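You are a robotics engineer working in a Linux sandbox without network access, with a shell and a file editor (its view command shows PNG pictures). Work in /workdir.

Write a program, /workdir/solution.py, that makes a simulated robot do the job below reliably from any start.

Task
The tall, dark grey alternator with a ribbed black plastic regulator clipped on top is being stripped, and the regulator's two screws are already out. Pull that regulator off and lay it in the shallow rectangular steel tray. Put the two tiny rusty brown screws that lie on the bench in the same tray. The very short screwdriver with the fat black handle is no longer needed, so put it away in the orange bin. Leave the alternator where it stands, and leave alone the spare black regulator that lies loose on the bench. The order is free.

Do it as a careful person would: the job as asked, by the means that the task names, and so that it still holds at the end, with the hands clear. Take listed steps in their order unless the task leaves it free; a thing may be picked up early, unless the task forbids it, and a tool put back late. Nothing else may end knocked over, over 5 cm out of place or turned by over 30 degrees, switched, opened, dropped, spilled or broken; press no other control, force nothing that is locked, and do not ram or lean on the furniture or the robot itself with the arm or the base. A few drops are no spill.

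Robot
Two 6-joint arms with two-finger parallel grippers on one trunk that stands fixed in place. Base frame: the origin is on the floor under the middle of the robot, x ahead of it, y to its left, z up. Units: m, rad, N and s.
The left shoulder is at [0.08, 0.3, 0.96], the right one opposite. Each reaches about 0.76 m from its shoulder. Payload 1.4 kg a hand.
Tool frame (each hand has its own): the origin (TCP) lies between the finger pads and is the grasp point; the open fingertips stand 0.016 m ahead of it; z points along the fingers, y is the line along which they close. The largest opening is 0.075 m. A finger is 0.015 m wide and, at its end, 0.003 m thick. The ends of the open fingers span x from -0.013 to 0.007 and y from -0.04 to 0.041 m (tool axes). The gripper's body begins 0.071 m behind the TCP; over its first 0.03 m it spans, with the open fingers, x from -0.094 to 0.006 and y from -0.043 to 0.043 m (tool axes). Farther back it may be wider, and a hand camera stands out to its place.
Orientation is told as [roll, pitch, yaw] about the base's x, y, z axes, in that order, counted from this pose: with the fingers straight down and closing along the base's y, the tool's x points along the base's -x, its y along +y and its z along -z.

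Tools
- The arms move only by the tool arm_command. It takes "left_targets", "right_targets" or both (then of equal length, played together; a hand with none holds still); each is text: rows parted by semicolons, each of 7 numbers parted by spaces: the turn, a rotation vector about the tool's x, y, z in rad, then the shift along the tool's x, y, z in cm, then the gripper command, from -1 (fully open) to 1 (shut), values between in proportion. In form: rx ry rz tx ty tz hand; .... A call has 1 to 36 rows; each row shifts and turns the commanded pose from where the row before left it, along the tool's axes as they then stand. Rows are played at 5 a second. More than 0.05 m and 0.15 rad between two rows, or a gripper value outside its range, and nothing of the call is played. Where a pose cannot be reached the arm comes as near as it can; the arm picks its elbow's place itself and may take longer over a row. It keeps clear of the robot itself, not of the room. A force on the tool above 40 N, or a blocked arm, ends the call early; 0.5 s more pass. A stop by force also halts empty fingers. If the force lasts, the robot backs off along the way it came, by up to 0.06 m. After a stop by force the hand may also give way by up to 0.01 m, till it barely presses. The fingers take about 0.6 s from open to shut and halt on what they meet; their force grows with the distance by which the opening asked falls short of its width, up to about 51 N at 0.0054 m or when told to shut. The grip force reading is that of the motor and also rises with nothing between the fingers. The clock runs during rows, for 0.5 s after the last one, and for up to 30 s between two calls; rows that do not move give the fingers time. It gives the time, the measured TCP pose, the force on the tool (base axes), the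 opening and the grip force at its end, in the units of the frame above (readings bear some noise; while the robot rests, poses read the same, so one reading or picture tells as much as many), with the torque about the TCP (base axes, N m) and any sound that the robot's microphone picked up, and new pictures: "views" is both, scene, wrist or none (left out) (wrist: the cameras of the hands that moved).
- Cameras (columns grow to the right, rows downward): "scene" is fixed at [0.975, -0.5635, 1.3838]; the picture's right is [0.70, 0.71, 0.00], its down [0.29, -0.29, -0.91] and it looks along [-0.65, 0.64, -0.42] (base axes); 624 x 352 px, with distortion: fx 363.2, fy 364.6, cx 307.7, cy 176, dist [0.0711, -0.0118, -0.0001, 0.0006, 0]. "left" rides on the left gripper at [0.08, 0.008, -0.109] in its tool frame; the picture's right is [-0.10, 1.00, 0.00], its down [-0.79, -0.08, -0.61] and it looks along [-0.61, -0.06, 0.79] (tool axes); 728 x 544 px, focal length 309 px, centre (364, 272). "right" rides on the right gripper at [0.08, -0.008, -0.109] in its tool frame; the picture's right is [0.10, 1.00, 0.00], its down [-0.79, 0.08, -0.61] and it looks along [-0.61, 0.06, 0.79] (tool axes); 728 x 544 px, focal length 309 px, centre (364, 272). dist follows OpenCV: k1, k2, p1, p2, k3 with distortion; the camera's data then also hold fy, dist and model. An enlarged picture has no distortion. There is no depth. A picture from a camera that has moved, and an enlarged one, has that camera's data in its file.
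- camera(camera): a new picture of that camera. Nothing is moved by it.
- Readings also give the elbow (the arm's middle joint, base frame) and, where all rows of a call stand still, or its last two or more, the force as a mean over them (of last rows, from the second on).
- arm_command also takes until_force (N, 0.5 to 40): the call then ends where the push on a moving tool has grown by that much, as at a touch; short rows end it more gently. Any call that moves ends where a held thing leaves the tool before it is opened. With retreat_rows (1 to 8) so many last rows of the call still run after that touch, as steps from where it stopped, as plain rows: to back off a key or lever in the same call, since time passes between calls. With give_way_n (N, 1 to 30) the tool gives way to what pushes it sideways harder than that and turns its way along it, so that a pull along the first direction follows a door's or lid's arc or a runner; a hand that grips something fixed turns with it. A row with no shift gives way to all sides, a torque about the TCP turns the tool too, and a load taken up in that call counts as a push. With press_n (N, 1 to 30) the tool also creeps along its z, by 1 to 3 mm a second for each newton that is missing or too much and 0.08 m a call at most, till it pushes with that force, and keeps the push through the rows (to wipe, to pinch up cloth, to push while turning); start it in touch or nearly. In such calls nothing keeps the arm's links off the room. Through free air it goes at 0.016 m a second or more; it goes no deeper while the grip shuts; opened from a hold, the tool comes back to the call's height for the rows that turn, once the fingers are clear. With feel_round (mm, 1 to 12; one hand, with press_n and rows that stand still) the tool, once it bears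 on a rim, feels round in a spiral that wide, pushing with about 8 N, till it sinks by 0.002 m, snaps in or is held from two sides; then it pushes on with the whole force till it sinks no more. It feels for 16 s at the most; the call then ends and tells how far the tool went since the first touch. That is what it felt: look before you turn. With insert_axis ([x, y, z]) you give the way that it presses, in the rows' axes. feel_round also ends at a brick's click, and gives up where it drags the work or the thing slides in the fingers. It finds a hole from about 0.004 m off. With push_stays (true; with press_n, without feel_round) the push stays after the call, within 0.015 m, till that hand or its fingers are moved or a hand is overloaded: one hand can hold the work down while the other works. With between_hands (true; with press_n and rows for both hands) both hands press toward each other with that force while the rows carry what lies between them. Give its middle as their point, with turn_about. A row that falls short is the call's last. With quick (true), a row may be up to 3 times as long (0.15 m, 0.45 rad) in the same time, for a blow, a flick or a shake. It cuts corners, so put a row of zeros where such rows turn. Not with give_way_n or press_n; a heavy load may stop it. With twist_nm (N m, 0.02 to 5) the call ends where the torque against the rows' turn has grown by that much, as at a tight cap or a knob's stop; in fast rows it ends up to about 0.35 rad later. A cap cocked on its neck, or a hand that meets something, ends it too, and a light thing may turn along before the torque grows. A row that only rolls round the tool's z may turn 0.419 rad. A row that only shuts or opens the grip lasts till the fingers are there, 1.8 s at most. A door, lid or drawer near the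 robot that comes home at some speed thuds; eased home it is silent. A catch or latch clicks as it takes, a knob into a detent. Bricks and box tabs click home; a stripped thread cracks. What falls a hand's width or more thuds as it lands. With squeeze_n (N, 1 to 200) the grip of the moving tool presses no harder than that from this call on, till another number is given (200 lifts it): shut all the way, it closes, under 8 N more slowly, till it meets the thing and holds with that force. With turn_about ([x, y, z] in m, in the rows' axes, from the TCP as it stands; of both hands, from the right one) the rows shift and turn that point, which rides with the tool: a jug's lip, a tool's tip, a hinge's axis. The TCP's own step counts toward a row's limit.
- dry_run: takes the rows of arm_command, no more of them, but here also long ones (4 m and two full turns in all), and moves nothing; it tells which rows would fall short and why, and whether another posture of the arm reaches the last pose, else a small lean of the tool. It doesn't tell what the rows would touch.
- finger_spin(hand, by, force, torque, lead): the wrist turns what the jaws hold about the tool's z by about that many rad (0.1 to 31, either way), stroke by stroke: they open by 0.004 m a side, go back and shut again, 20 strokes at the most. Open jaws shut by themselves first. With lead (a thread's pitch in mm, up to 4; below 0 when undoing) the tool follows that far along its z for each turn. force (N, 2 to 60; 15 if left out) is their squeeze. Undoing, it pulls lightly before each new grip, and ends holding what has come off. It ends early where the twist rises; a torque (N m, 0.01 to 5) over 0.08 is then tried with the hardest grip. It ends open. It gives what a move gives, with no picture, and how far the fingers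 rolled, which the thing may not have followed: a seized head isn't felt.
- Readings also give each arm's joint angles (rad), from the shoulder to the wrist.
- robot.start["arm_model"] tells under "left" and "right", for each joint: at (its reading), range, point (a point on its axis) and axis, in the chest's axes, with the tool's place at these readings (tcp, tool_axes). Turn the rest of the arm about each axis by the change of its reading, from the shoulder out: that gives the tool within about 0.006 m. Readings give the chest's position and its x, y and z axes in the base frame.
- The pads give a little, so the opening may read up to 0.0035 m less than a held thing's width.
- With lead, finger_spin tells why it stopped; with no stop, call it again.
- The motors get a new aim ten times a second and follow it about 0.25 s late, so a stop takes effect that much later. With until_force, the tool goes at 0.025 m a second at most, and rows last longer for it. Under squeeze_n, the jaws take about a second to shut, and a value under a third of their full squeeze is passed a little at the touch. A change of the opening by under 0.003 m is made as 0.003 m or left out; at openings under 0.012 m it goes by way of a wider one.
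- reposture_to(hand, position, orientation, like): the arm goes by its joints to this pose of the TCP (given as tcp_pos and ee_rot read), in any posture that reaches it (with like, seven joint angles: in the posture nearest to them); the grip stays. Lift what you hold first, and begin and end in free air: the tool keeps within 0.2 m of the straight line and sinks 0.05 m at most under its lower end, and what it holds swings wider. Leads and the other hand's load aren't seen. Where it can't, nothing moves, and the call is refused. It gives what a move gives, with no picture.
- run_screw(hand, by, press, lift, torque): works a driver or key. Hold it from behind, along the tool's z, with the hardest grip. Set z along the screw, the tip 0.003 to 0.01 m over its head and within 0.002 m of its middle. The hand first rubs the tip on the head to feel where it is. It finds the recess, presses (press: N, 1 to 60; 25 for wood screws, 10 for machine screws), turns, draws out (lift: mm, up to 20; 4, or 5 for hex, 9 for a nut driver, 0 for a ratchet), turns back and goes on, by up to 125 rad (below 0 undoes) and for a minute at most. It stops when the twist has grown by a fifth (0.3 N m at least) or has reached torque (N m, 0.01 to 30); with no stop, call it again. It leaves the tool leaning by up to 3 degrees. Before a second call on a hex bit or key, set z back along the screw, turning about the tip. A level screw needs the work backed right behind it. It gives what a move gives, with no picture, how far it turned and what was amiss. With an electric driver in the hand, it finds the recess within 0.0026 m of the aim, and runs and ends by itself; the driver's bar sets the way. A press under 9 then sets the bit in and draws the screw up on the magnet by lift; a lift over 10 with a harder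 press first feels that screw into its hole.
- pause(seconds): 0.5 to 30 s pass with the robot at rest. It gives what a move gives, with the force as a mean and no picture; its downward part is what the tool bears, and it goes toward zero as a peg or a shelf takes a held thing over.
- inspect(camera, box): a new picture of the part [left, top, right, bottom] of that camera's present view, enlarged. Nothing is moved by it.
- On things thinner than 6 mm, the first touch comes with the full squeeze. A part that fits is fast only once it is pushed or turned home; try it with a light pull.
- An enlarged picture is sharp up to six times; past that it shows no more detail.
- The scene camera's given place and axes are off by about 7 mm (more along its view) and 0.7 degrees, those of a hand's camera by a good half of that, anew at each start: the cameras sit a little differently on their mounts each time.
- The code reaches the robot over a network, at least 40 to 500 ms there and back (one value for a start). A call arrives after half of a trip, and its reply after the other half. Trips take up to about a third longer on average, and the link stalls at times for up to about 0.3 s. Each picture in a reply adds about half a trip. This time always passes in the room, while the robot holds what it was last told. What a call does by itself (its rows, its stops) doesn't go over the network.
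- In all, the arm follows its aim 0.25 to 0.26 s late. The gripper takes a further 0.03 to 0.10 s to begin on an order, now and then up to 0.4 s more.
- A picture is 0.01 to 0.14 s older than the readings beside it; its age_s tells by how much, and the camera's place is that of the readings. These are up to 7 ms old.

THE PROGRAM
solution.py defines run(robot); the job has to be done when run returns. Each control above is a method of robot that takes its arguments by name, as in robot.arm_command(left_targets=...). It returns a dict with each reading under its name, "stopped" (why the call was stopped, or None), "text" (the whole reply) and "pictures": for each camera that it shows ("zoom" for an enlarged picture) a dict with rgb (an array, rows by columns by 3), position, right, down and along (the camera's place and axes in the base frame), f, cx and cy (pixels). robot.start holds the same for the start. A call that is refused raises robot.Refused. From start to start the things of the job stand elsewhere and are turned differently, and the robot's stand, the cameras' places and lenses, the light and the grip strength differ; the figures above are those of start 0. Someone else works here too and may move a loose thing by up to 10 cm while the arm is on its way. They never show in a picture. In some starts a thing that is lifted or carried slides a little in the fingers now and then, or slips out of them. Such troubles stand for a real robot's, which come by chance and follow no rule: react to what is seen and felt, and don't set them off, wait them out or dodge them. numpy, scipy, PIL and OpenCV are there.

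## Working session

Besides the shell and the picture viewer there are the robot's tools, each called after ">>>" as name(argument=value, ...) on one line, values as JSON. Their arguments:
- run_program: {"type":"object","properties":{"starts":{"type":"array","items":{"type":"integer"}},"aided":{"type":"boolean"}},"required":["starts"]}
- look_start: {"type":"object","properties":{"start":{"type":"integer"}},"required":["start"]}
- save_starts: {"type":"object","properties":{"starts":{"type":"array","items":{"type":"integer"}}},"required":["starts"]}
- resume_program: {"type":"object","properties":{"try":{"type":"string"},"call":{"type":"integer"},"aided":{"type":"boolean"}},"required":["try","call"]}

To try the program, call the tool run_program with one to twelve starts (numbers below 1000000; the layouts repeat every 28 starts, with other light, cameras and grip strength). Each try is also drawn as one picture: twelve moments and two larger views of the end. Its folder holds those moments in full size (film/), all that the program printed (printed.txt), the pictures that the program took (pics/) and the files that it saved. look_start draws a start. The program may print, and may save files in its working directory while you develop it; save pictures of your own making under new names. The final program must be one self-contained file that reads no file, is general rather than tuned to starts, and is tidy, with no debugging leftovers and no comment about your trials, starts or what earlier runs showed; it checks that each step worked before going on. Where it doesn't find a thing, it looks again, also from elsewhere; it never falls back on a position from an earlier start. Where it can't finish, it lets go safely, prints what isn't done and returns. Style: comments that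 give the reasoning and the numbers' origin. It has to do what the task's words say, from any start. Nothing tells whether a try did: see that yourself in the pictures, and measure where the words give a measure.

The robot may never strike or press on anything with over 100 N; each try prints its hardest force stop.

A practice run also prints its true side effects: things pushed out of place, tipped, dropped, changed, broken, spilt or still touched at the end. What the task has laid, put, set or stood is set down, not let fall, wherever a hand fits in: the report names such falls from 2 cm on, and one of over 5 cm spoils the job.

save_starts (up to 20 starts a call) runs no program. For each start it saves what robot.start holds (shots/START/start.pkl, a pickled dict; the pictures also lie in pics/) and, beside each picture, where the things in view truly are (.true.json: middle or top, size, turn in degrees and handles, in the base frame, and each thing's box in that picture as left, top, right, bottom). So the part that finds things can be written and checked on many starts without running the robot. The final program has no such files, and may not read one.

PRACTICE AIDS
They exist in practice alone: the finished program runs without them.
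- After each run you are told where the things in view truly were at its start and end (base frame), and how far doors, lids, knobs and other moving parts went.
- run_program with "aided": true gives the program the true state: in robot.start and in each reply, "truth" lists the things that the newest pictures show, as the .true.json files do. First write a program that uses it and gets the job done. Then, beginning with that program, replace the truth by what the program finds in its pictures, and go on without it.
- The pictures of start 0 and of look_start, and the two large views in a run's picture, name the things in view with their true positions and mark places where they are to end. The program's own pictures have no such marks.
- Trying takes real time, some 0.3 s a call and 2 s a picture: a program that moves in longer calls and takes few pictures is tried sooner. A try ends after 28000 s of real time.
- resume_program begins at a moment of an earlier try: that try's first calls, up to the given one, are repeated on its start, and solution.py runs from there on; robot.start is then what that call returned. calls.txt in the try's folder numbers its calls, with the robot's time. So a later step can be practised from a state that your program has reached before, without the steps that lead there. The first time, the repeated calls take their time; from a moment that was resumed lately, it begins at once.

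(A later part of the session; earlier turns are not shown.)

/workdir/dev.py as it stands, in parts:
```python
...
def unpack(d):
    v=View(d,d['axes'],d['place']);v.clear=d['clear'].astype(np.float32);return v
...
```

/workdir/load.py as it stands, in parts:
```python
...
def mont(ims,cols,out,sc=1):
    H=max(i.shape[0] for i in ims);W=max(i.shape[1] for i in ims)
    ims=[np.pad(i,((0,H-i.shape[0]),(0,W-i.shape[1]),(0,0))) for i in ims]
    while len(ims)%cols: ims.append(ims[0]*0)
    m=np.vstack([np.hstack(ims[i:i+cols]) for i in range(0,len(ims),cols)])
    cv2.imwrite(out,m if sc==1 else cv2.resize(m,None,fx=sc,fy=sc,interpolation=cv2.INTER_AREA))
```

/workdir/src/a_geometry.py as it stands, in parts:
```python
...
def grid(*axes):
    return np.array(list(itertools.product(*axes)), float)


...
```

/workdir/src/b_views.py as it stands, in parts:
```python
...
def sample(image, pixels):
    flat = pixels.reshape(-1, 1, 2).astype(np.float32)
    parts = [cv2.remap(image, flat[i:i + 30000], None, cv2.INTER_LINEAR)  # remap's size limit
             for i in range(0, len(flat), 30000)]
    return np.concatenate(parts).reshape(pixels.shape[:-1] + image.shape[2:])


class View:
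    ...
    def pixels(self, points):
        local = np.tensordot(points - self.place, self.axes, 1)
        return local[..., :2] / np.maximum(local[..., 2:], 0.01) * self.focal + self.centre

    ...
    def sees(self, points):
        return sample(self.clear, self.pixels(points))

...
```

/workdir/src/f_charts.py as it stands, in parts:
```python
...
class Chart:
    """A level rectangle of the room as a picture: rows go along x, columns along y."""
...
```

View /workdir/v/a.png

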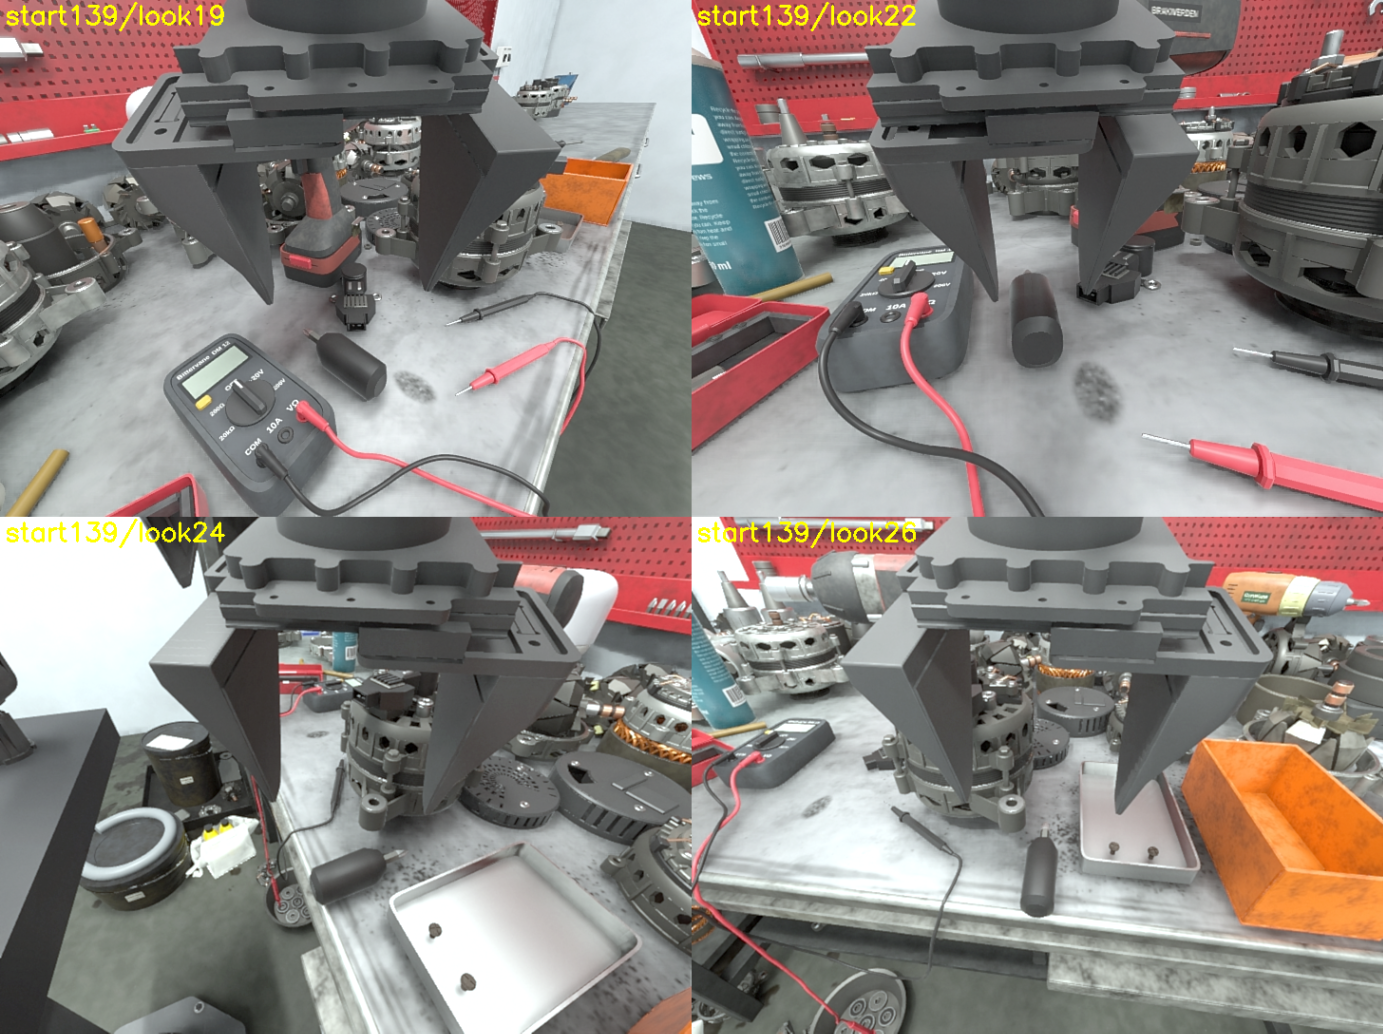

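```bash
cd /workdir && ls shots | head -40 | tr '\n' ' '; python3 - <<'E'
import json,glob
for s in (0,1,2,3):
    seen={}
    for f in glob.glob(f'shots/{s}/pics/*.true.json')+glob.glob(f'shots/{s}/*.true.json'):
        d=json.load(open(f))
        for t in (d if isinstance(d,list) else d.get('things',d)):
            if any(k in str(t) for k in ('probe','lead')): seen[t['name']]=t
    for k,t in seen.items(): print(s,{a:b for a,b in t.items() if a!='box'})
E
cat > t62.py <<'E'
exec(open('load.py').read())
# triangulate the red lead: voxels that are red in all views
for run in sys.argv[1:]:
    d=pickle.load(open(f'runs/{run}/data.pkl','rb'));vs=[unpack(x) for x in d['survey']];b=d['bench'];front=np.percentile(d['points'][:,0],2)
    P=grid(np.arange(front-.05,front+.14,.002),np.arange(-.08,.36,.002),np.arange(b,b+.07,.002))
    n=np.zeros(len(P));k=np.zeros(len(P))
    for v in vs:
        c=sample(v.rgb.astype(np.float32),v.pixels(P));s=(v.sees(P)>.5)&(np.linalg.norm(P-v.place,axis=1)<.4)
        n+=s;k+=s&(c[:,0]>1.35*c[:,1])&(c[:,0]>1.25*c[:,2])&(c[:,2]>.8*c[:,1])
    Q=P[(n>=4)&(k>=.85*n)]
    print(run,'bench',round(b,3),'front',round(front,3))
    for y0 in np.arange(-.08,.36,.02):
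        q=Q[(Q[:,1]>=y0)&(Q[:,1]<y0+.02)]
        if len(q): j=q[:,2].argmax();print('  y %.2f n %d top %.0f at x-front %.0f; xr %.0f..%.0f'%(y0,len(q),(q[j,2]-b)*1e3,(q[j,0]-front)*1e3,(q[:,0].min()-front)*1e3,(q[:,0].max()-front)*1e3))
E
python3 t62.py 065_start139 065_start131
```

```text
0 1 10 11 12 13 14 15 16 17 18 19 2 20 21 22 23 24 25 26 27 28 29 3 30 31 32 33 34 35 36 37 38 39 4 5 6 7 8 9 0 {'name': 'red test lead', 'centre': [0.451, 0.185, 0.831], 'corners': [[0.548, 0.293, 0.918], [0.535, 0.292, 0.911], [0.429, 0.09, 0.827], [0.452, 0.084, 0.883]], 'top_z': 0.918}
0 {'name': 'red test probe', 'centre': [0.484, 0.151, 0.885], 'size': [0.013, 0.013, 0.112], 'yaw': -22.0, 'tilt': 92, 'foot_top_z': [0.875, 0.896]}
0 {'name': 'black test lead', 'centre': [0.451, 0.154, 0.806], 'corners': [[0.546, 0.325, 0.918], [0.529, 0.322, 0.905], [0.425, 0.033, 0.832], [0.488, 0.029, 0.884]], 'top_z': 0.918}
0 {'name': 'black test probe', 'centre': [0.519, 0.089, 0.885], 'size': [0.013, 0.013, 0.112], 'yaw': -26.0, 'tilt': 92, 'foot_top_z': [0.875, 0.896]}
1 {'name': 'red test lead', 'centre': [0.451, 0.185, 0.831], 'corners': [[0.548, 0.293, 0.918], [0.535, 0.292, 0.911], [0.429, 0.09, 0.827], [0.452, 0.084, 0.883]], 'top_z': 0.918}
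1 {'name': 'black test lead', 'centre': [0.451, 0.154, 0.806], 'corners': [[0.546, 0.325, 0.918], [0.529, 0.322, 0.905], [0.425, 0.033, 0.832], [0.488, 0.029, 0.884]], 'top_z': 0.918}
1 {'name': 'red test probe', 'centre': [0.484, 0.151, 0.885], 'size': [0.013, 0.013, 0.112], 'yaw': -22.0, 'tilt': 92, 'foot_top_z': [0.875, 0.896]}
1 {'name': 'black test probe', 'centre': [0.519, 0.089, 0.885], 'size': [0.013, 0.013, 0.112], 'yaw': -26.0, 'tilt': 92, 'foot_top_z': [0.875, 0.896]}
2 {'name': 'red test lead', 'centre': [0.401, 0.185, 0.831], 'corners': [[0.498, 0.293, 0.918], [0.485, 0.292, 0.911], [0.379, 0.09, 0.827], [0.402, 0.084, 0.883]], 'top_z': 0.918}
2 {'name': 'black test lead', 'centre': [0.401, 0.154, 0.806], 'corners': [[0.496, 0.325, 0.918], [0.479, 0.322, 0.905], [0.375, 0.033, 0.832], [0.438, 0.029, 0.884]], 'top_z': 0.918}
2 {'name': 'red test probe', 'centre': [0.434, 0.151, 0.885], 'size': [0.013, 0.013, 0.112], 'yaw': -22.0, 'tilt': 92, 'foot_top_z': [0.875, 0.896]}
2 {'name': 'black test probe', 'centre': [0.469, 0.089, 0.885], 'size': [0.013, 0.013, 0.112], 'yaw': -26.0, 'tilt': 92, 'foot_top_z': [0.875, 0.896]}
3 {'name': 'red test lead', 'centre': [0.501, 0.235, 0.831], 'corners': [[0.598, 0.343, 0.918], [0.585, 0.342, 0.911], [0.479, 0.14, 0.827], [0.502, 0.134, 0.883]], 'top_z': 0.918}
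3 {'name': 'black test lead', 'centre': [0.501, 0.204, 0.806], 'corners': [[0.596, 0.375, 0.918], [0.579, 0.372, 0.905], [0.475, 0.083, 0.832], [0.538, 0.079, 0.884]], 'top_z': 0.918}
3 {'name': 'red test probe', 'centre': [0.534, 0.201, 0.885], 'size': [0.013, 0.013, 0.112], 'yaw': -22.0, 'tilt': 92, 'foot_top_z': [0.875, 0.896]}
3 {'name': 'black test probe', 'centre': [0.569, 0.139, 0.885], 'size': [0.013, 0.013, 0.112], 'yaw': -26.0, 'tilt': 92, 'foot_top_z': [0.875, 0.896]}
065_start139 bench 0.882 front 0.388
  y 0.02 n 32 top 8 at x-front 16; xr 2..20
  y 0.04 n 132 top 12 at x-front 18; xr 18..32
  y 0.06 n 264 top 14 at x-front 24; xr 22..40
  y 0.08 n 296 top 16 at x-front 36; xr 32..48
  y 0.10 n 381 top 20 at x-front 34; xr 34..58
  y 0.12 n 130 top 18 at x-front 46; xr 46..60
  y 0.18 n 28 top 6 at x-front 18; xr -6..24
  y 0.20 n 108 top 10 at x-front 42; xr 26..84
  y 0.22 n 336 top 46 at x-front 120; xr 78..134
  y 0.24 n 262 top 44 at x-front 124; xr 94..138
  y 0.30 n 40 top 30 at x-front 130; xr 130..138
065_start131 bench 0.88 front 0.437
  y 0.12 n 51 top 10 at x-front 16; xr 4..22
  y 0.14 n 244 top 20 at x-front 16; xr 14..34
  y 0.16 n 506 top 24 at x-front 16; xr 14..42
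  y 0.18 n 580 top 30 at x-front 28; xr 22..52
  y 0.20 n 658 top 34 at x-front 26; xr 24..60
  y 0.22 n 192 top 26 at x-front 38; xr 38..64
  y 0.32 n 7 top 28 at x-front 88; xr 86..90
```

```bash
cd /workdir && cat > t63.py <<'E'
exec(open('load.py').read())
ims=[]
for run in sys.argv[1:]:
    d=pickle.load(open(f'runs/{run}/data.pkl','rb'));vs=[unpack(x) for x in d['survey']];b=d['bench'];front=np.percentile(d['points'][:,0],2)
    chart=Chart((front-.03,-.25),(front+.25,.4),.002)
    colours, seen = chart.colours(vs, b+.004)
    colour = (colours * seen[..., None]).sum(0) / np.maximum(seen.sum(0), 1)[..., None]
    colour = cv2.GaussianBlur(colour.astype(np.float32), (0, 0), 1)
    pale = colour.min(2) > np.maximum(0.7 * colour.max(2), 0.4 * np.percentile(colour, 85))
    pale2 = colour.min(2) > np.maximum(0.8 * colour.max(2), 0.55 * np.percentile(colour, 85))
    im=colour[...,::-1].astype(np.uint8).copy()
    im2=im.copy();im2[~pale2]=(255,128,0);im2[~pale]=(0,255,255)
    ims+=[im[::-1,::-1],im2[::-1,::-1]]
mont(ims,4,'v/a.png',1.15)
E
python3 t63.py 065_start139 065_start131 065_start127 065_start128 065_start129 065_start130 065_start134 065_start135 065_start136 057_start120 057_start121 057_start122
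```

```text
(no output)
```

View /workdir/v/a.png

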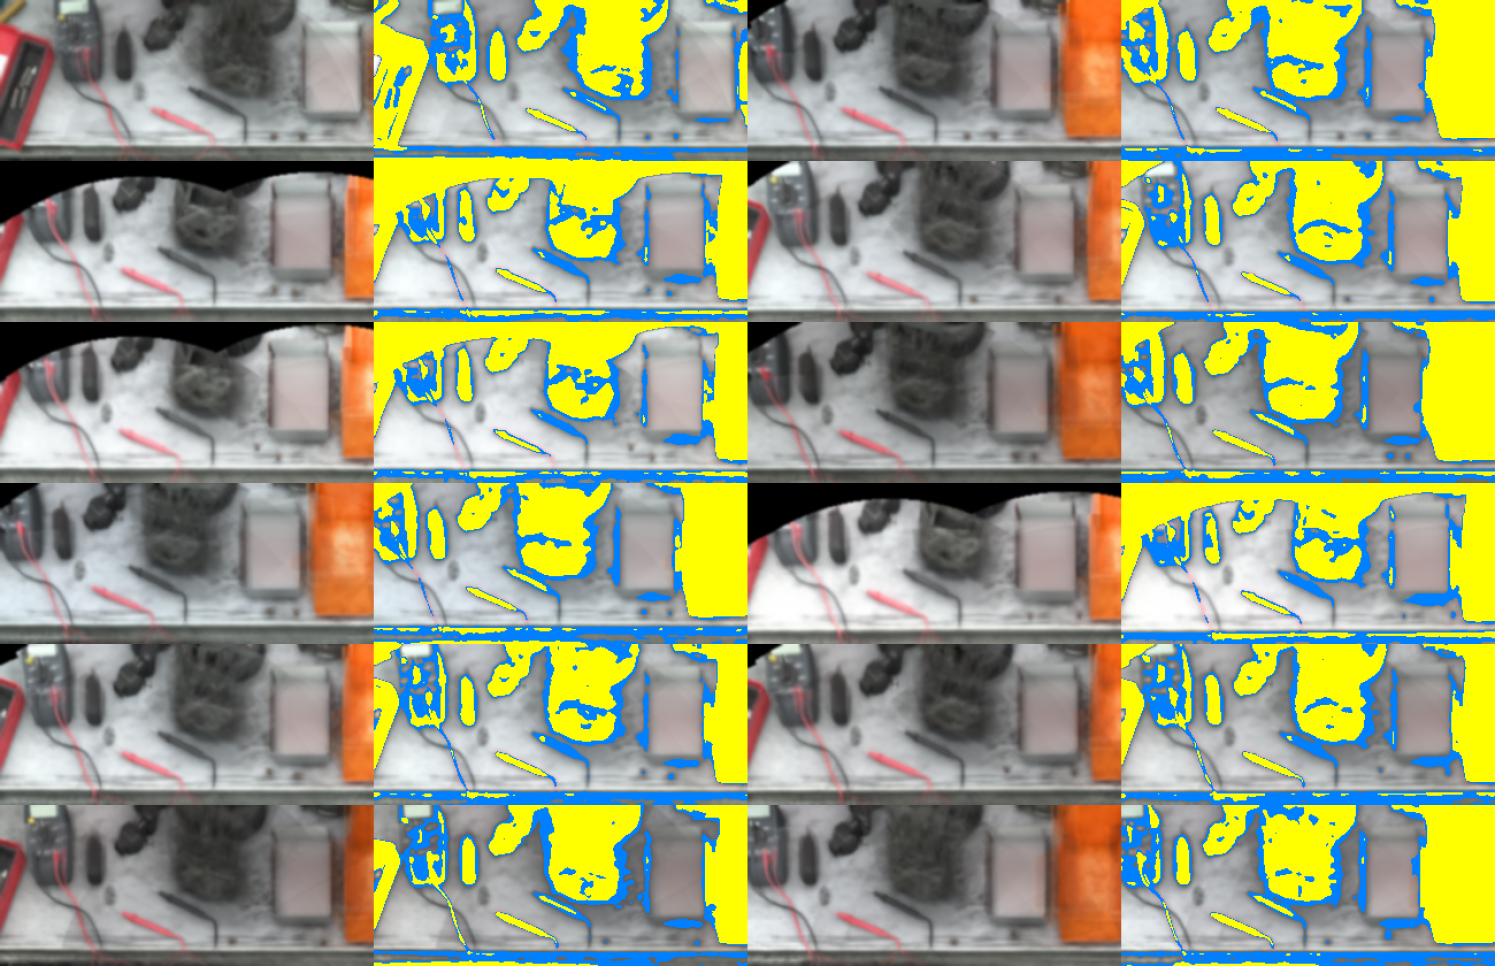

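```bash
cd /workdir && grep -n -v -e creep -e route runs/065_start135/log.txt | awk -F: '$1>232 && $1<300' | cut -c1-150; grep -n -e TROUBLE -e 'find screwdriver' -e 'find fallen' -e STATE -e 'stance.*None' runs/065_start135/log.txt | awk -F: '$1>300' | cut -c1-150 | head -70
```

```text
233:  find screwdriver 1 0.63 [515 -35 890] [-5  0  0] | 0.62 [516 -35 890] [-6  0  0] | 0.22 [492 -33 890] [-1  0  0]
234:   sideways -0.7
243:  grip 26.0 [-4.8 -4.2 -0.4]
244:   lift [-3.  -2.5 -6.4] 26.0 [-3.6 -3.9 -4. ]
245:STATE 157 picked screwdriver right
246:  stance right (array([ 580.9, -247.1,  886.6,    0.5,   31.4,    0. ]), 'room 3.2')
248:   step right [534.1 -47.4 908.4  -7.1  35.1  -0.7] [-5.5  0.5  2.9] 26.0 [-1.5 -0.7 -0.8]
249:   step right [556.7 -56.5 919.4  -6.7  34.9  -0.7] [-3.7  1.5  2.3] 26.0 [-11.7  -5.4  -3.3]
250:STOPPED stopped in row 2 (right hand): the held thing left the tool; the commanded pose is now the measured one 286.9
251:TEXT ['stopped in row 2 (right hand): the held thing left the tool; the commanded pose is now the measured one']
252:   step right [578.1 -74.7 925.4  -6.   34.6  -0.6] [-1.3  2.7  6.9] 0.0 [ 0.  -0.3  0.4]
253:TROUBLE the screwdriver slipped out of the fingers
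254:== screwdriver
255:STATE 162 advance screwdriver
256:  stance right (array([ 538.5, -115.8,  985.5,   54.1,   30. ,    0. ]), 'room 68.2')
258:   step right [ 538.5 -115.8  985.5   54.1   30.     0. ] [-1.   1.6  1.9] 19.9 [-10.2  -3.3  -4.8]
259:   look28 right
260:  stance right (array([520.6, -93.7, 985.5,  24.1,  30. ,   0. ]), 'room 77.2')
262:   step right [520.6 -93.7 985.5  24.1  30.    0. ] [ 1.3 -3.8 -7.8] 75.0 [5.3 2.  2.3]
263:   look29 right
264:  stance right (array([516.1, -65.6, 985.5,  -5.9,  30. ,   0. ]), 'room 51.2')
266:   step right [516.1 -65.6 985.5  -5.9  30.    0. ] [ 0.7 -2.8  3.4] 75.0 [-5.8 -4.1 -3.8]
267:   look30 right
268:  find steel tray 3 0.61 [ 611 -122  895] [0 0 0] | 0.61 [ 611 -122  895] [0 0 0] | 0.29 [ 594 -123  895] [0 0 0]
269:  find screwdriver 3 0.14 [ 522 -146  890] [95  0  0] | 0.12 [ 521 -131  890] [93  0  0] | 0.06 [585 -17 890] [-34   0   0]
270:  find fallen screwdriver 3 0.10 [580 -23 896] [-18 -10   0] | -0.18 [ 526 -140  884] [108  24   0] | -0.21 [ 610 -180  876] [ 2 -8  0]
271:  stance right (array([ 500. , -114.3,  990. ,   -9.9,   25. ,    0. ]), 'room 66.8')
273:   step right [ 500.  -114.3  990.    -9.9   25.     0. ] [ 3.1  0.5 -4. ] 75.0 [8.  5.1 3.6]
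274:   look31 right
275:  stance right (array([ 502.1, -138.3,  990. ,   20.1,   25. ,    0. ]), 'room 49.9')
277:   step right [ 502.1 -138.3  990.    20.1   25.     0. ] [ 0.6  0.5 -5.1] 75.0 [4.  2.7 2. ]
278:   look32 right
279:  stance right (array([ 515.9, -158. ,  990. ,   50.1,   25. ,    0. ]), 'room 46.8')
281:   step right [ 515.9 -158.   990.    50.1   25.     0. ] [-1.4  0.5  2.6] 75.0 [-12.1  -2.5  -6.6]
282:   look33 right
283:  find steel tray 3 0.68 [ 611 -124  895] [0 0 0] | 0.68 [ 611 -124  895] [0 0 0] | 0.29 [ 593 -124  895] [0 0 0]
284:  find orange bin 3 0.48 [ 593 -247  942] [1 0 0] | 0.48 [ 593 -247  942] [1 0 0] | 0.17 [ 559 -216  942] [-90   0   0]
285:  find screwdriver 3 0.24 [572 -38 890] [120   0   0] | 0.15 [ 544 -234  890] [89  0  0] | 0.09 [ 522 -146  890] [94  0  0]
286:  find fallen screwdriver 3 0.19 [ 542 -234  894] [-60 -32   0] | 0.11 [575 -33 886] [130  18   0] | -0.06 [ 599 -179  890] [178   2   0]
287:  stance right (array([ 607.7, -129.7,  968.1,   51.2,   45. ,    0. ]), 'room 42.8')
289:   step right [ 607.7 -129.7  968.1   51.2   45.     0. ] [-1.5  1.4  9.1] 75.0 [-2.1  0.9  0.9]
290:   look34 right
291:  stance right (array([590.5, -94.6, 974.5,  21.2,  40. ,   0. ]), 'room 42.7')
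293:   step right [590.5 -94.6 974.5  21.2  40.    0. ] [-0.8 -1.8 -5.2] 75.0 [-6.2 -3.2 -5.2]
294:   look35 right
295:  stance right (array([578.7, -70.7, 968.1,   1.2,  45. ,   0. ]), 'room 20.0')
297:   step right [578.7 -70.7 968.1   1.2  45.    0. ] [ 1.4 -3.2 -5.5] 75.0 [-0.2  0.2 -0.1]
298:   look36 right
299:  find steel tray 3 0.53 [ 613 -123  895] [0 0 0] | 0.53 [ 613 -123  895] [0 0 0] | 0.24 [ 587 -123  895] [0 0 0]
301:  find fallen screwdriver 3 0.21 [618 -15 900] [-100   30    0] | 0.21 [ 645 -214  882] [0 0 0] | 0.13 [ 604 -229  911] [-22 -12   0]
304:  find screwdriver 14 0.01 [ 562 -279  890] [-169    0    0] | 0.01 [ 542 -226  890] [-5  0  0] | 0.00 [ 546 -240  890] [-12   0   0]
317:  find screwdriver 3 0.11 [630 403 890] [133   0   0] | 0.10 [563 -64 890] [-157    0    0] | 0.06 [686 332 890] [-108    0    0]
318:  find fallen screwdriver 3 0.12 [635 407 886] [110 -16   0] | 0.04 [527 446 885] [-30 -10   0] | 0.02 [587 422 886] [60 -4  0]
331:  find screwdriver 3 0.11 [521 435 890] [-19   0   0] | 0.10 [578 -73 890] [153   0   0] | 0.01 [612 332 890] [-141    0    0]
332:  find fallen screwdriver 3 0.10 [524 437 887] [-20   0   0] | 0.03 [633 409 887] [128 -10   0] | -0.11 [507 443 895] [-136   38    0]
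345:  find screwdriver 3 0.23 [616 318 890] [-104    0    0] | 0.15 [628 410 890] [156   0   0] | 0.06 [671 333 890] [78  0  0]
346:  find fallen screwdriver 3 0.15 [711 176 891] [130  22   0] | 0.13 [629 411 889] [154   0   0] | 0.02 [728 175 892] [172  34   0]
363:  find screwdriver 3 0.27 [569 -55 890] [-35   0   0] | 0.18 [ 643 -196  890] [168   0   0] | 0.13 [ 630 -383  890] [-186    0    0]
364:  find fallen screwdriver 3 -0.02 [ 534 -234  889] [82 22  0] | -0.11 [ 553 -263  878] [92  2  0] | -0.25 [ 650 -316  884] [-176   26    0]
378:  find screwdriver 6 0.18 [580 -23 890] [-15   0   0] | 0.15 [625   4 890] [-178    0    0] | 0.14 [690 -27 890] [-86   0   0]
379:  find fallen screwdriver 6 0.14 [605 -40 928] [140 -20   0] | 0.11 [605 -38 921] [-14  -8   0] | 0.03 [580 -30 881] [-74  14   0]
394:  find screwdriver 3 0.16 [653 276 890] [-178    0    0] | 0.12 [690  61 890] [-164    0    0] | 0.07 [581  10 890] [20  0  0]
395:  find fallen screwdriver 3 -0.02 [597  82 895] [-144    8    0] | -0.02 [722 143 883] [108  -2   0] | -0.33 [672 178 883] [-34 -24   0]
396:TROUBLE the screwdriver was not found
398:STATE 237 advance screwdriver
414:  find screwdriver 3 0.15 [ 521 -146  890] [93  0  0] | 0.13 [569 -33 890] [121   0   0] | 0.09 [ 521 -133  890] [92  0  0]
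415:  find fallen screwdriver 3 0.09 [ 523 -134  888] [102  14   0] | 0.03 [575 -26 900] [174  12   0] | -0.03 [ 577 -203  883] [ 4 10  0]
430:  find screwdriver 3 0.23 [571 -36 890] [114   0   0] | 0.13 [ 544 -235  890] [-82   0   0] | 0.10 [ 521 -146  890] [93  0  0]
431:  find fallen screwdriver 3 0.13 [575 -34 886] [128  16   0] | -0.01 [ 577 -180  886] [0 8 0] | -0.03 [ 599 -179  890] [178   2   0]
445:  find screwdriver 3 0.20 [570 -47 890] [-31   0   0] | 0.08 [ 726 -204  890] [-23   0   0] | 0.06 [691 -30 890] [-82   0   0]
446:  find fallen screwdriver 3 0.18 [619  -3 898] [-106   24    0] | 0.17 [ 595 -224  915] [154  12   0] | 0.07 [ 584 -230  911] [14 10  0]
449:  find screwdriver 14 0.02 [661 188 890] [41  0  0] | 0.02 [531 441 890] [-23   0   0] | 0.01 [ 549 -231  890] [-28   0   0]
463:  find screwdriver 3 0.13 [572 -35 890] [121   0   0] | 0.05 [652 -10 890] [153   0   0] | 0.04 [619  76 890] [-82   0   0]
464:  find fallen screwdriver 3 -0.07 [580 -26 879] [-40 -16   0] | -0.25 [620  76 875] [-150  -12    0]
479:  find screwdriver 3 0.20 [501 503 890] [92  0  0] | 0.17 [518 433 890] [-105    0    0]
480:  find fallen screwdriver 3 0.18 [599 409 915] [-172   36    0] | 0.15 [595 405 917] [-170   34    0] | -0.03 [503 439 903] [-144   28    0]
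493:  find screwdriver 3 0.11 [568 -67 890] [-167    0    0]
494:  find fallen screwdriver 3 
511:  find screwdriver 3 0.29 [571 -57 890] [-34   0   0] | 0.10 [ 640 -382  890] [-184    0    0] | 0.05 [ 541 -236  890] [89  0  0]
512:  find fallen screwdriver 3 -0.07 [ 654 -304  887] [178  18   0] | -0.24 [ 533 -252  878] [ 92 -12   0] | -0.24 [ 545 -264  882] [-124  -32    0]
526:  find screwdriver 6 0.30 [572 -55 890] [-37   0   0] | 0.25 [615  10 890] [-21   0   0] | 0.25 [616   9 890] [-29   0   0]
527:  find fallen screwdriver 6 0.21 [579 -30 881] [-62   2   0] | -0.15 [ 525 -139  884] [112  20   0] | -0.44 [ 624 -182  872] [-180  -16    0]
542:  find screwdriver 3 0.12 [651 278 890] [1 0 0] | 0.09 [575  99 890] [-125    0    0] | 0.05 [627 281 890] [-17   0   0]
543:  find fallen screwdriver 3 -0.05 [710 142 888] [-54  -6   0] | -0.16 [723 142 883] [100 -16   0] | -0.30 [672 177 883] [-40 -20   0]
544:TROUBLE the screwdriver was not found
546:STATE 312 advance screw
565:STATE 319 advance screw
582:STATE 325 advance regulator
611:STATE 340 picked regulator right
634:STATE 360 advance regulator
651:STATE 366 advance screw
668:STATE 372 advance screw
685:STATE 378 advance screwdriver
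699:  find screwdriver 3 0.22 [ 610 -130  890] [-8  0  0] | 0.21 [ 656 -129  890] [-186    0    0] | 0.21 [ 656 -129  890] [-186    0    0]
700:  find fallen screwdriver 3 0.34 [ 660 -125  887] [  6 -14   0] | 0.28 [ 658 -125  888] [  6 -14   0] | 0.09 [571 -28 902] [168   8   0]
715:  find screwdriver 6 0.38 [ 609 -132  890] [-4  0  0] | 0.37 [ 609 -132  890] [-4  0  0] | 0.31 [568 -49 890] [-29   0   0]
716:  find fallen screwdriver 6 0.32 [ 657 -126  890] [  8 -16   0] | 0.25 [ 591 -142  917] [-180   -4    0] | 0.25 [ 593 -142  916] [0 0 0]
717:  stance right None
718:  stance right None
719:  stance left None
720:  stance left None
721:TROUBLE no hand gets at the screwdriver
723:STATE 390 advance screwdriver
738:  find screwdriver 3 0.41 [ 609 -130  890] [-1  0  0] | 0.22 [568 -47 890] [-36   0   0] | 0.14 [ 664 -128  890] [-177    0    0]
739:  find fallen screwdriver 3 0.22 [ 671 -130  885] [ -6 -30   0] | 0.06 [576 -34 886] [-38 -26   0] | 0.05 [ 533 -238  888] [-64 -14   0]
740:  stance right None
741:  stance right None
742:  stance left None
743:  stance left None
744:TROUBLE no hand gets at the screwdriver
746:STATE 396 advance regulator
```

```bash
cd /workdir && cat > t64.py <<'E'
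exec(open('load.py').read())
run=sys.argv[1];p=np.array([float(x) for x in sys.argv[2].split(',')]);ims=[]
for n in sys.argv[3:]:
    v=unpack(pickle.load(open(f'runs/{run}/look{n}.pkl','rb')))
    u=v.pixels(p).round().astype(int);R=110
    im=np.pad(v.rgb,((400,400),(400,400),(0,0)))[u[1]+400-R:u[1]+400+R,u[0]+400-R:u[0]+400+R]
    im=(255*(im/255)**.7).astype(np.uint8)
    ims.append(cv2.resize(im[::-1,::-1,::-1],(440,440),interpolation=cv2.INTER_CUBIC))
mont(ims,3,'v/a.png')
E
python3 t64.py 065_start135 .593,-.028,.89 28 29 30 34 35 36
```

```text
(no output)
```

View /workdir/v/a.png

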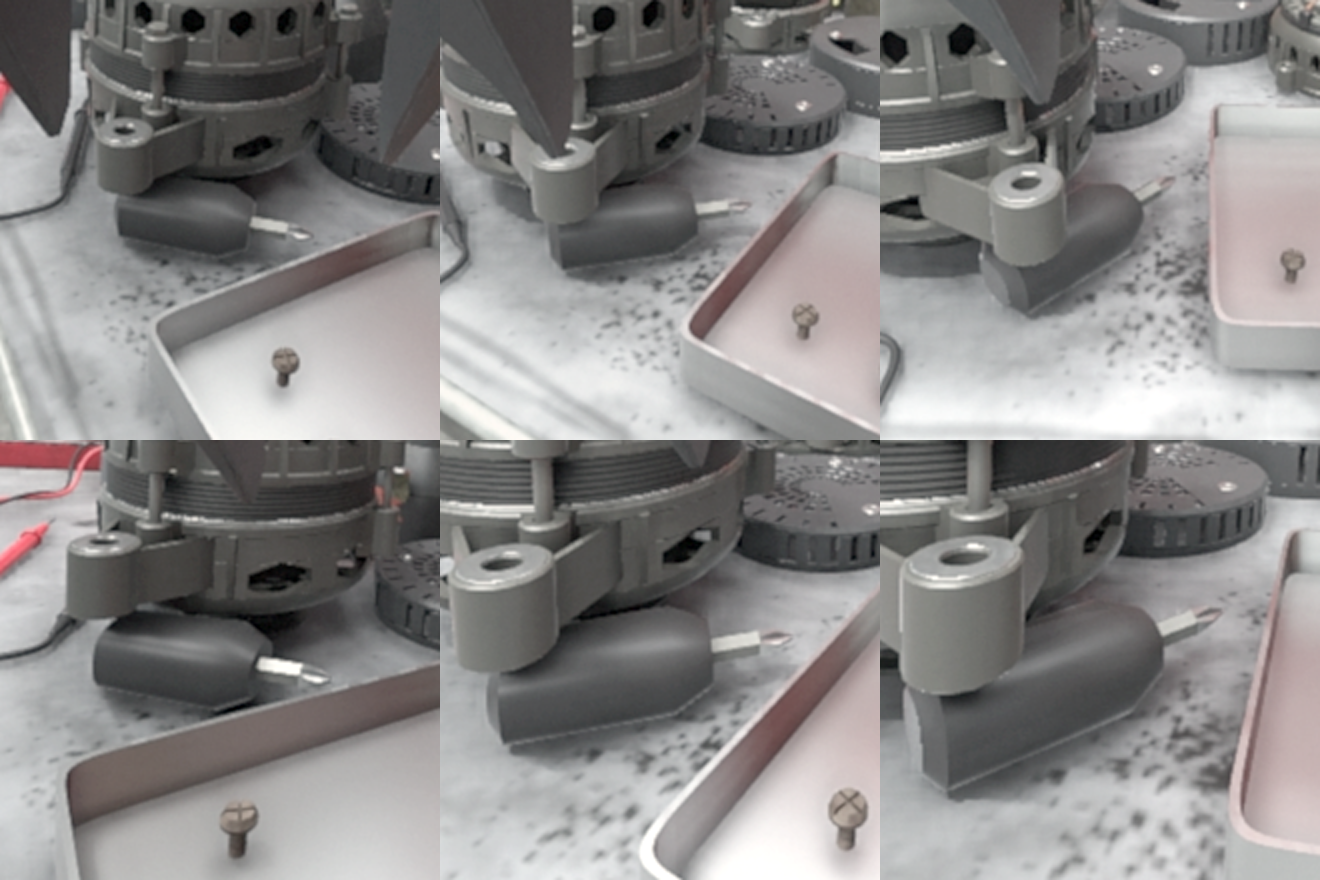

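```bash
cd /workdir && grep -n -v -e creep -e route runs/065_start128/log.txt | awk -F: '$1>385 && $1<470' | cut -c1-170;  python3 t64.py 065_start128 .547,.034,1.02 $(grep -n -e 'look[0-9]' runs/065_start128/log.txt | awk -F: '$1>385' | head -7 | sed 's/.*look\([0-9]*\).*/\1/' | sed -n '1,3p;5,7p')
```

```text
386:  stance right (array([471.5, -96.9, 996.5,  -6.1,  20. ,   0. ]), 'room 54.6')
388:   step right [471.5 -96.9 996.5  -6.1  20.    0. ] [ 3.7 -1.3  0.8] 74.9 [-8.7 -6.5 -5.8]
389:   look49 right
390:  find steel tray 3 0.50 [ 555 -121  906] [0 0 0] | 0.50 [ 555 -121  906] [0 0 0] | 0.21 [531 -95 906] [-90   0   0]
391:  find orange bin 3 0.58 [ 535 -244  953] [0 0 0] | 0.58 [ 535 -244  953] [0 0 0] | 0.25 [ 495 -244  953] [0 0 0]
392:  find screw 3 1.31 [ 508 -100  893] [0 0 0] | 1.18 [510 -99 889] [0 0 0] | 0.37 [623 -73 893] [0 0 0]
393:== regulator
394:STATE 232 advance regulator
395:  stance right (array([ 495. ,  -40. , 1095. ,   65.6,   50. ,    0. ]), 'room 74.7')
397:   step right [ 495.   -40.  1095.    65.6   50.     0. ] [2.7 2.3 1.3] 74.9 [1.6 1.9 0.6]
398:   look50 right
399:  stance right (array([ 466.5,   -8.6, 1102.1,   35.6,   45. ,    0. ]), 'room 86.6')
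401:   step right [ 466.5   -8.6 1102.1   35.6   45.     0. ] [ 5.8 -0.5 -6.1] 74.9 [-1.4 -2.8 -3.9]
402:   look51 right
403:  stance right (array([ 445.9,   28.5, 1095. ,    5.6,   50. ,    0. ]), 'room 89.2')
405:   step right [ 445.9   28.5 1095.     5.6   50.     0. ] [ 4.4 -1.2 -0.1] 74.9 [-6.3 -8.4 -8. ]
406:   look52 right
407:  find steel tray 3 0.41 [ 552 -120  906] [2 0 0] | 0.41 [ 552 -120  906] [2 0 0] | 0.14 [583 -80 906] [-30   0   0]
408:  find regulator on the alternator 3 0.49 [ 529   36 1025] [12  0  0] | 0.49 [ 529   36 1025] [12  0  0] | 0.09 [ 645    5 1027] [46  0  0]
409:  stance right (array([ 536.6,   37.9, 1015.2,   12. ,   52. ,    0. ]), 'room 130.2')
410:  stance right (array([ 536.6,   37.9, 1015.2,   12. ,   52. ,    0. ]), 'room 130.2')
412:   step right [ 536.6   37.9 1063.2   12.    52.     0. ] [1.3 0.3 2.9] 58.0 [-1.6 -0.1 -1.6]
413:   look53 right
414:  find steel tray 1 0.12 [676 -53 906] [-6  0  0] | 0.11 [610 -69 906] [17  0  0] | 0.07 [ 655 -116  906] [-30   0   0]
415:  find orange bin 1 
416:   zoom54 right
417:  find regulator on the alternator 1 0.53 [ 531   37 1025] [12  0  0] | 0.12 [ 524   31 1026] [-166    0    0] | 0.11 [ 572   45 1025] [190   0   0]
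418:   sideways 0.0
422:  grip 40.7 [5.1 5.7 2.2]
423:STOPPED stopped in row 7 (right hand): the held thing left the tool; the commanded pose is now the measured one 438.8
424:TEXT ['stopped in row 7 (right hand): the held thing left the tool; the commanded pose is now the measured one']
425:   lift [ 1.2  0.8 -4.2] 0.0 [1.1 1.4 1. ]
426:TROUBLE the regulator slipped out of the fingers
427:== regulator
428:STATE 249 advance regulator
429:  stance right (array([ 444.9,   27.9, 1095.9,    5.7,   50. ,    0. ]), 'room 89.9')
431:   step right [ 444.9   27.9 1095.9    5.7   50.     0. ] [ 3.   0.4 -4.9] 20.0 [4.5 7.2 4.8]
432:   look55 right
433:  stance right (array([ 465.5,   -9.1, 1103. ,   35.7,   45. ,    0. ]), 'room 87.2')
435:   step right [ 465.5   -9.1 1103.    35.7   45.     0. ] [-1.5  1.7  0.2] 74.8 [-0.5  1.8  0.8]
436:   look56 right
437:  stance right (array([ 494. ,  -40.5, 1095.9,   65.7,   50. ,    0. ]), 'room 75.3')
439:   step right [ 494.   -40.5 1095.9   65.7   50.     0. ] [-1.4  0.7  1.5] 74.8 [-2.2  0.4 -1.4]
440:   look57 right
441:  find steel tray 3 0.44 [ 552 -120  906] [2 0 0] | 0.44 [ 552 -120  906] [2 0 0] | 0.13 [ 614 -117  906] [5 0 0]
442:  find regulator on the alternator 3 0.10 [ 598  169 1032] [36 12 -8] | 0.08 [ 555  145 1034] [24 12  6] | 0.07 [ 465   88 1032] [-10  10 -11]
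443:  stance right (array([503.3, -20.6, 993.3,  65.7,  35. ,   0. ]), 'room 14.5')
445:   step right [503.3 -20.6 993.3  65.7  35.    0. ] [-1.3 -2.8  1.6] 74.8 [1.2 0.  0. ]
446:   look58 right
447:  stance right (array([484.7,   4.8, 998.4,  35.7,  30. ,   0. ]), 'room 20.1')
449:   step right [484.7   4.8 998.4  35.7  30.    0. ] [ 1.1 -2.1  3.3] 74.8 [-6.  -3.7 -3.6]
450:   look59 right
451:  stance right (array([466.5,  30.7, 993.3,   5.7,  35. ,   0. ]), 'room 37.6')
453:   step right [466.5  30.7 993.3   5.7  35.    0. ] [-0.4 -3.  -2.9] 74.8 [ 1.2  0.7 -0.6]
454:   look60 right
455:  find steel tray 3 0.57 [ 553 -119  906] [0 0 0] | 0.57 [ 553 -119  906] [0 0 0] | 0.25 [ 529 -119  906] [0 0 0]
456:  find regulator 3 0.08 [617 133 905] [50  0  0] | 0.06 [481  48 906] [59  0  0] | 0.05 [522  44 904] [6 0 0]
457:  find fallen regulator 3 0.07 [511  67 920] [ 42  13 -62] | 0.07 [441 -94 929] [114  15  46] | 0.05 [513  84 920] [-142   16  -46]
458:  find fallen regulator 3 0.11 [644 158 917] [-114  -38   -1] | 0.10 [480  46 908] [71 15 25] | 0.08 [497  58 926] [-123    6  -50]
460:   step right [ 346.  -293.9 1067.8   -0.7   17.3    2. ] [-0.   0.  -4.1] 74.8 [-2.   1.2 -4. ]
461:  find regulator 14 0.10 [654 302 909] [80  0  0] | 0.09 [641 121 903] [184   0   0] | 0.08 [463 427 902] [-19   0   0]
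462:  stance right (array([ 495.9, -265.6, 1002.5,   37. ,   20. ,    0. ]), 'room 47.9')
464:   step right [ 495.9 -265.6 1002.5   37.    20.     0. ] [-0.7 -4.6  3. ] 74.8 [-8.5 -0.1 -4.1]
465:   look61 right
466:  stance right (array([ 497.7, -246.5, 1005.4,    7. ,   15. ,    0. ]), 'room 51.1')
468:   step right [ 497.7 -246.5 1005.4    7.    15.     0. ] [-0.2 -2.5  2.2] 74.8 [ 1.7 -1.8  0.3]
469:   look62 right
```

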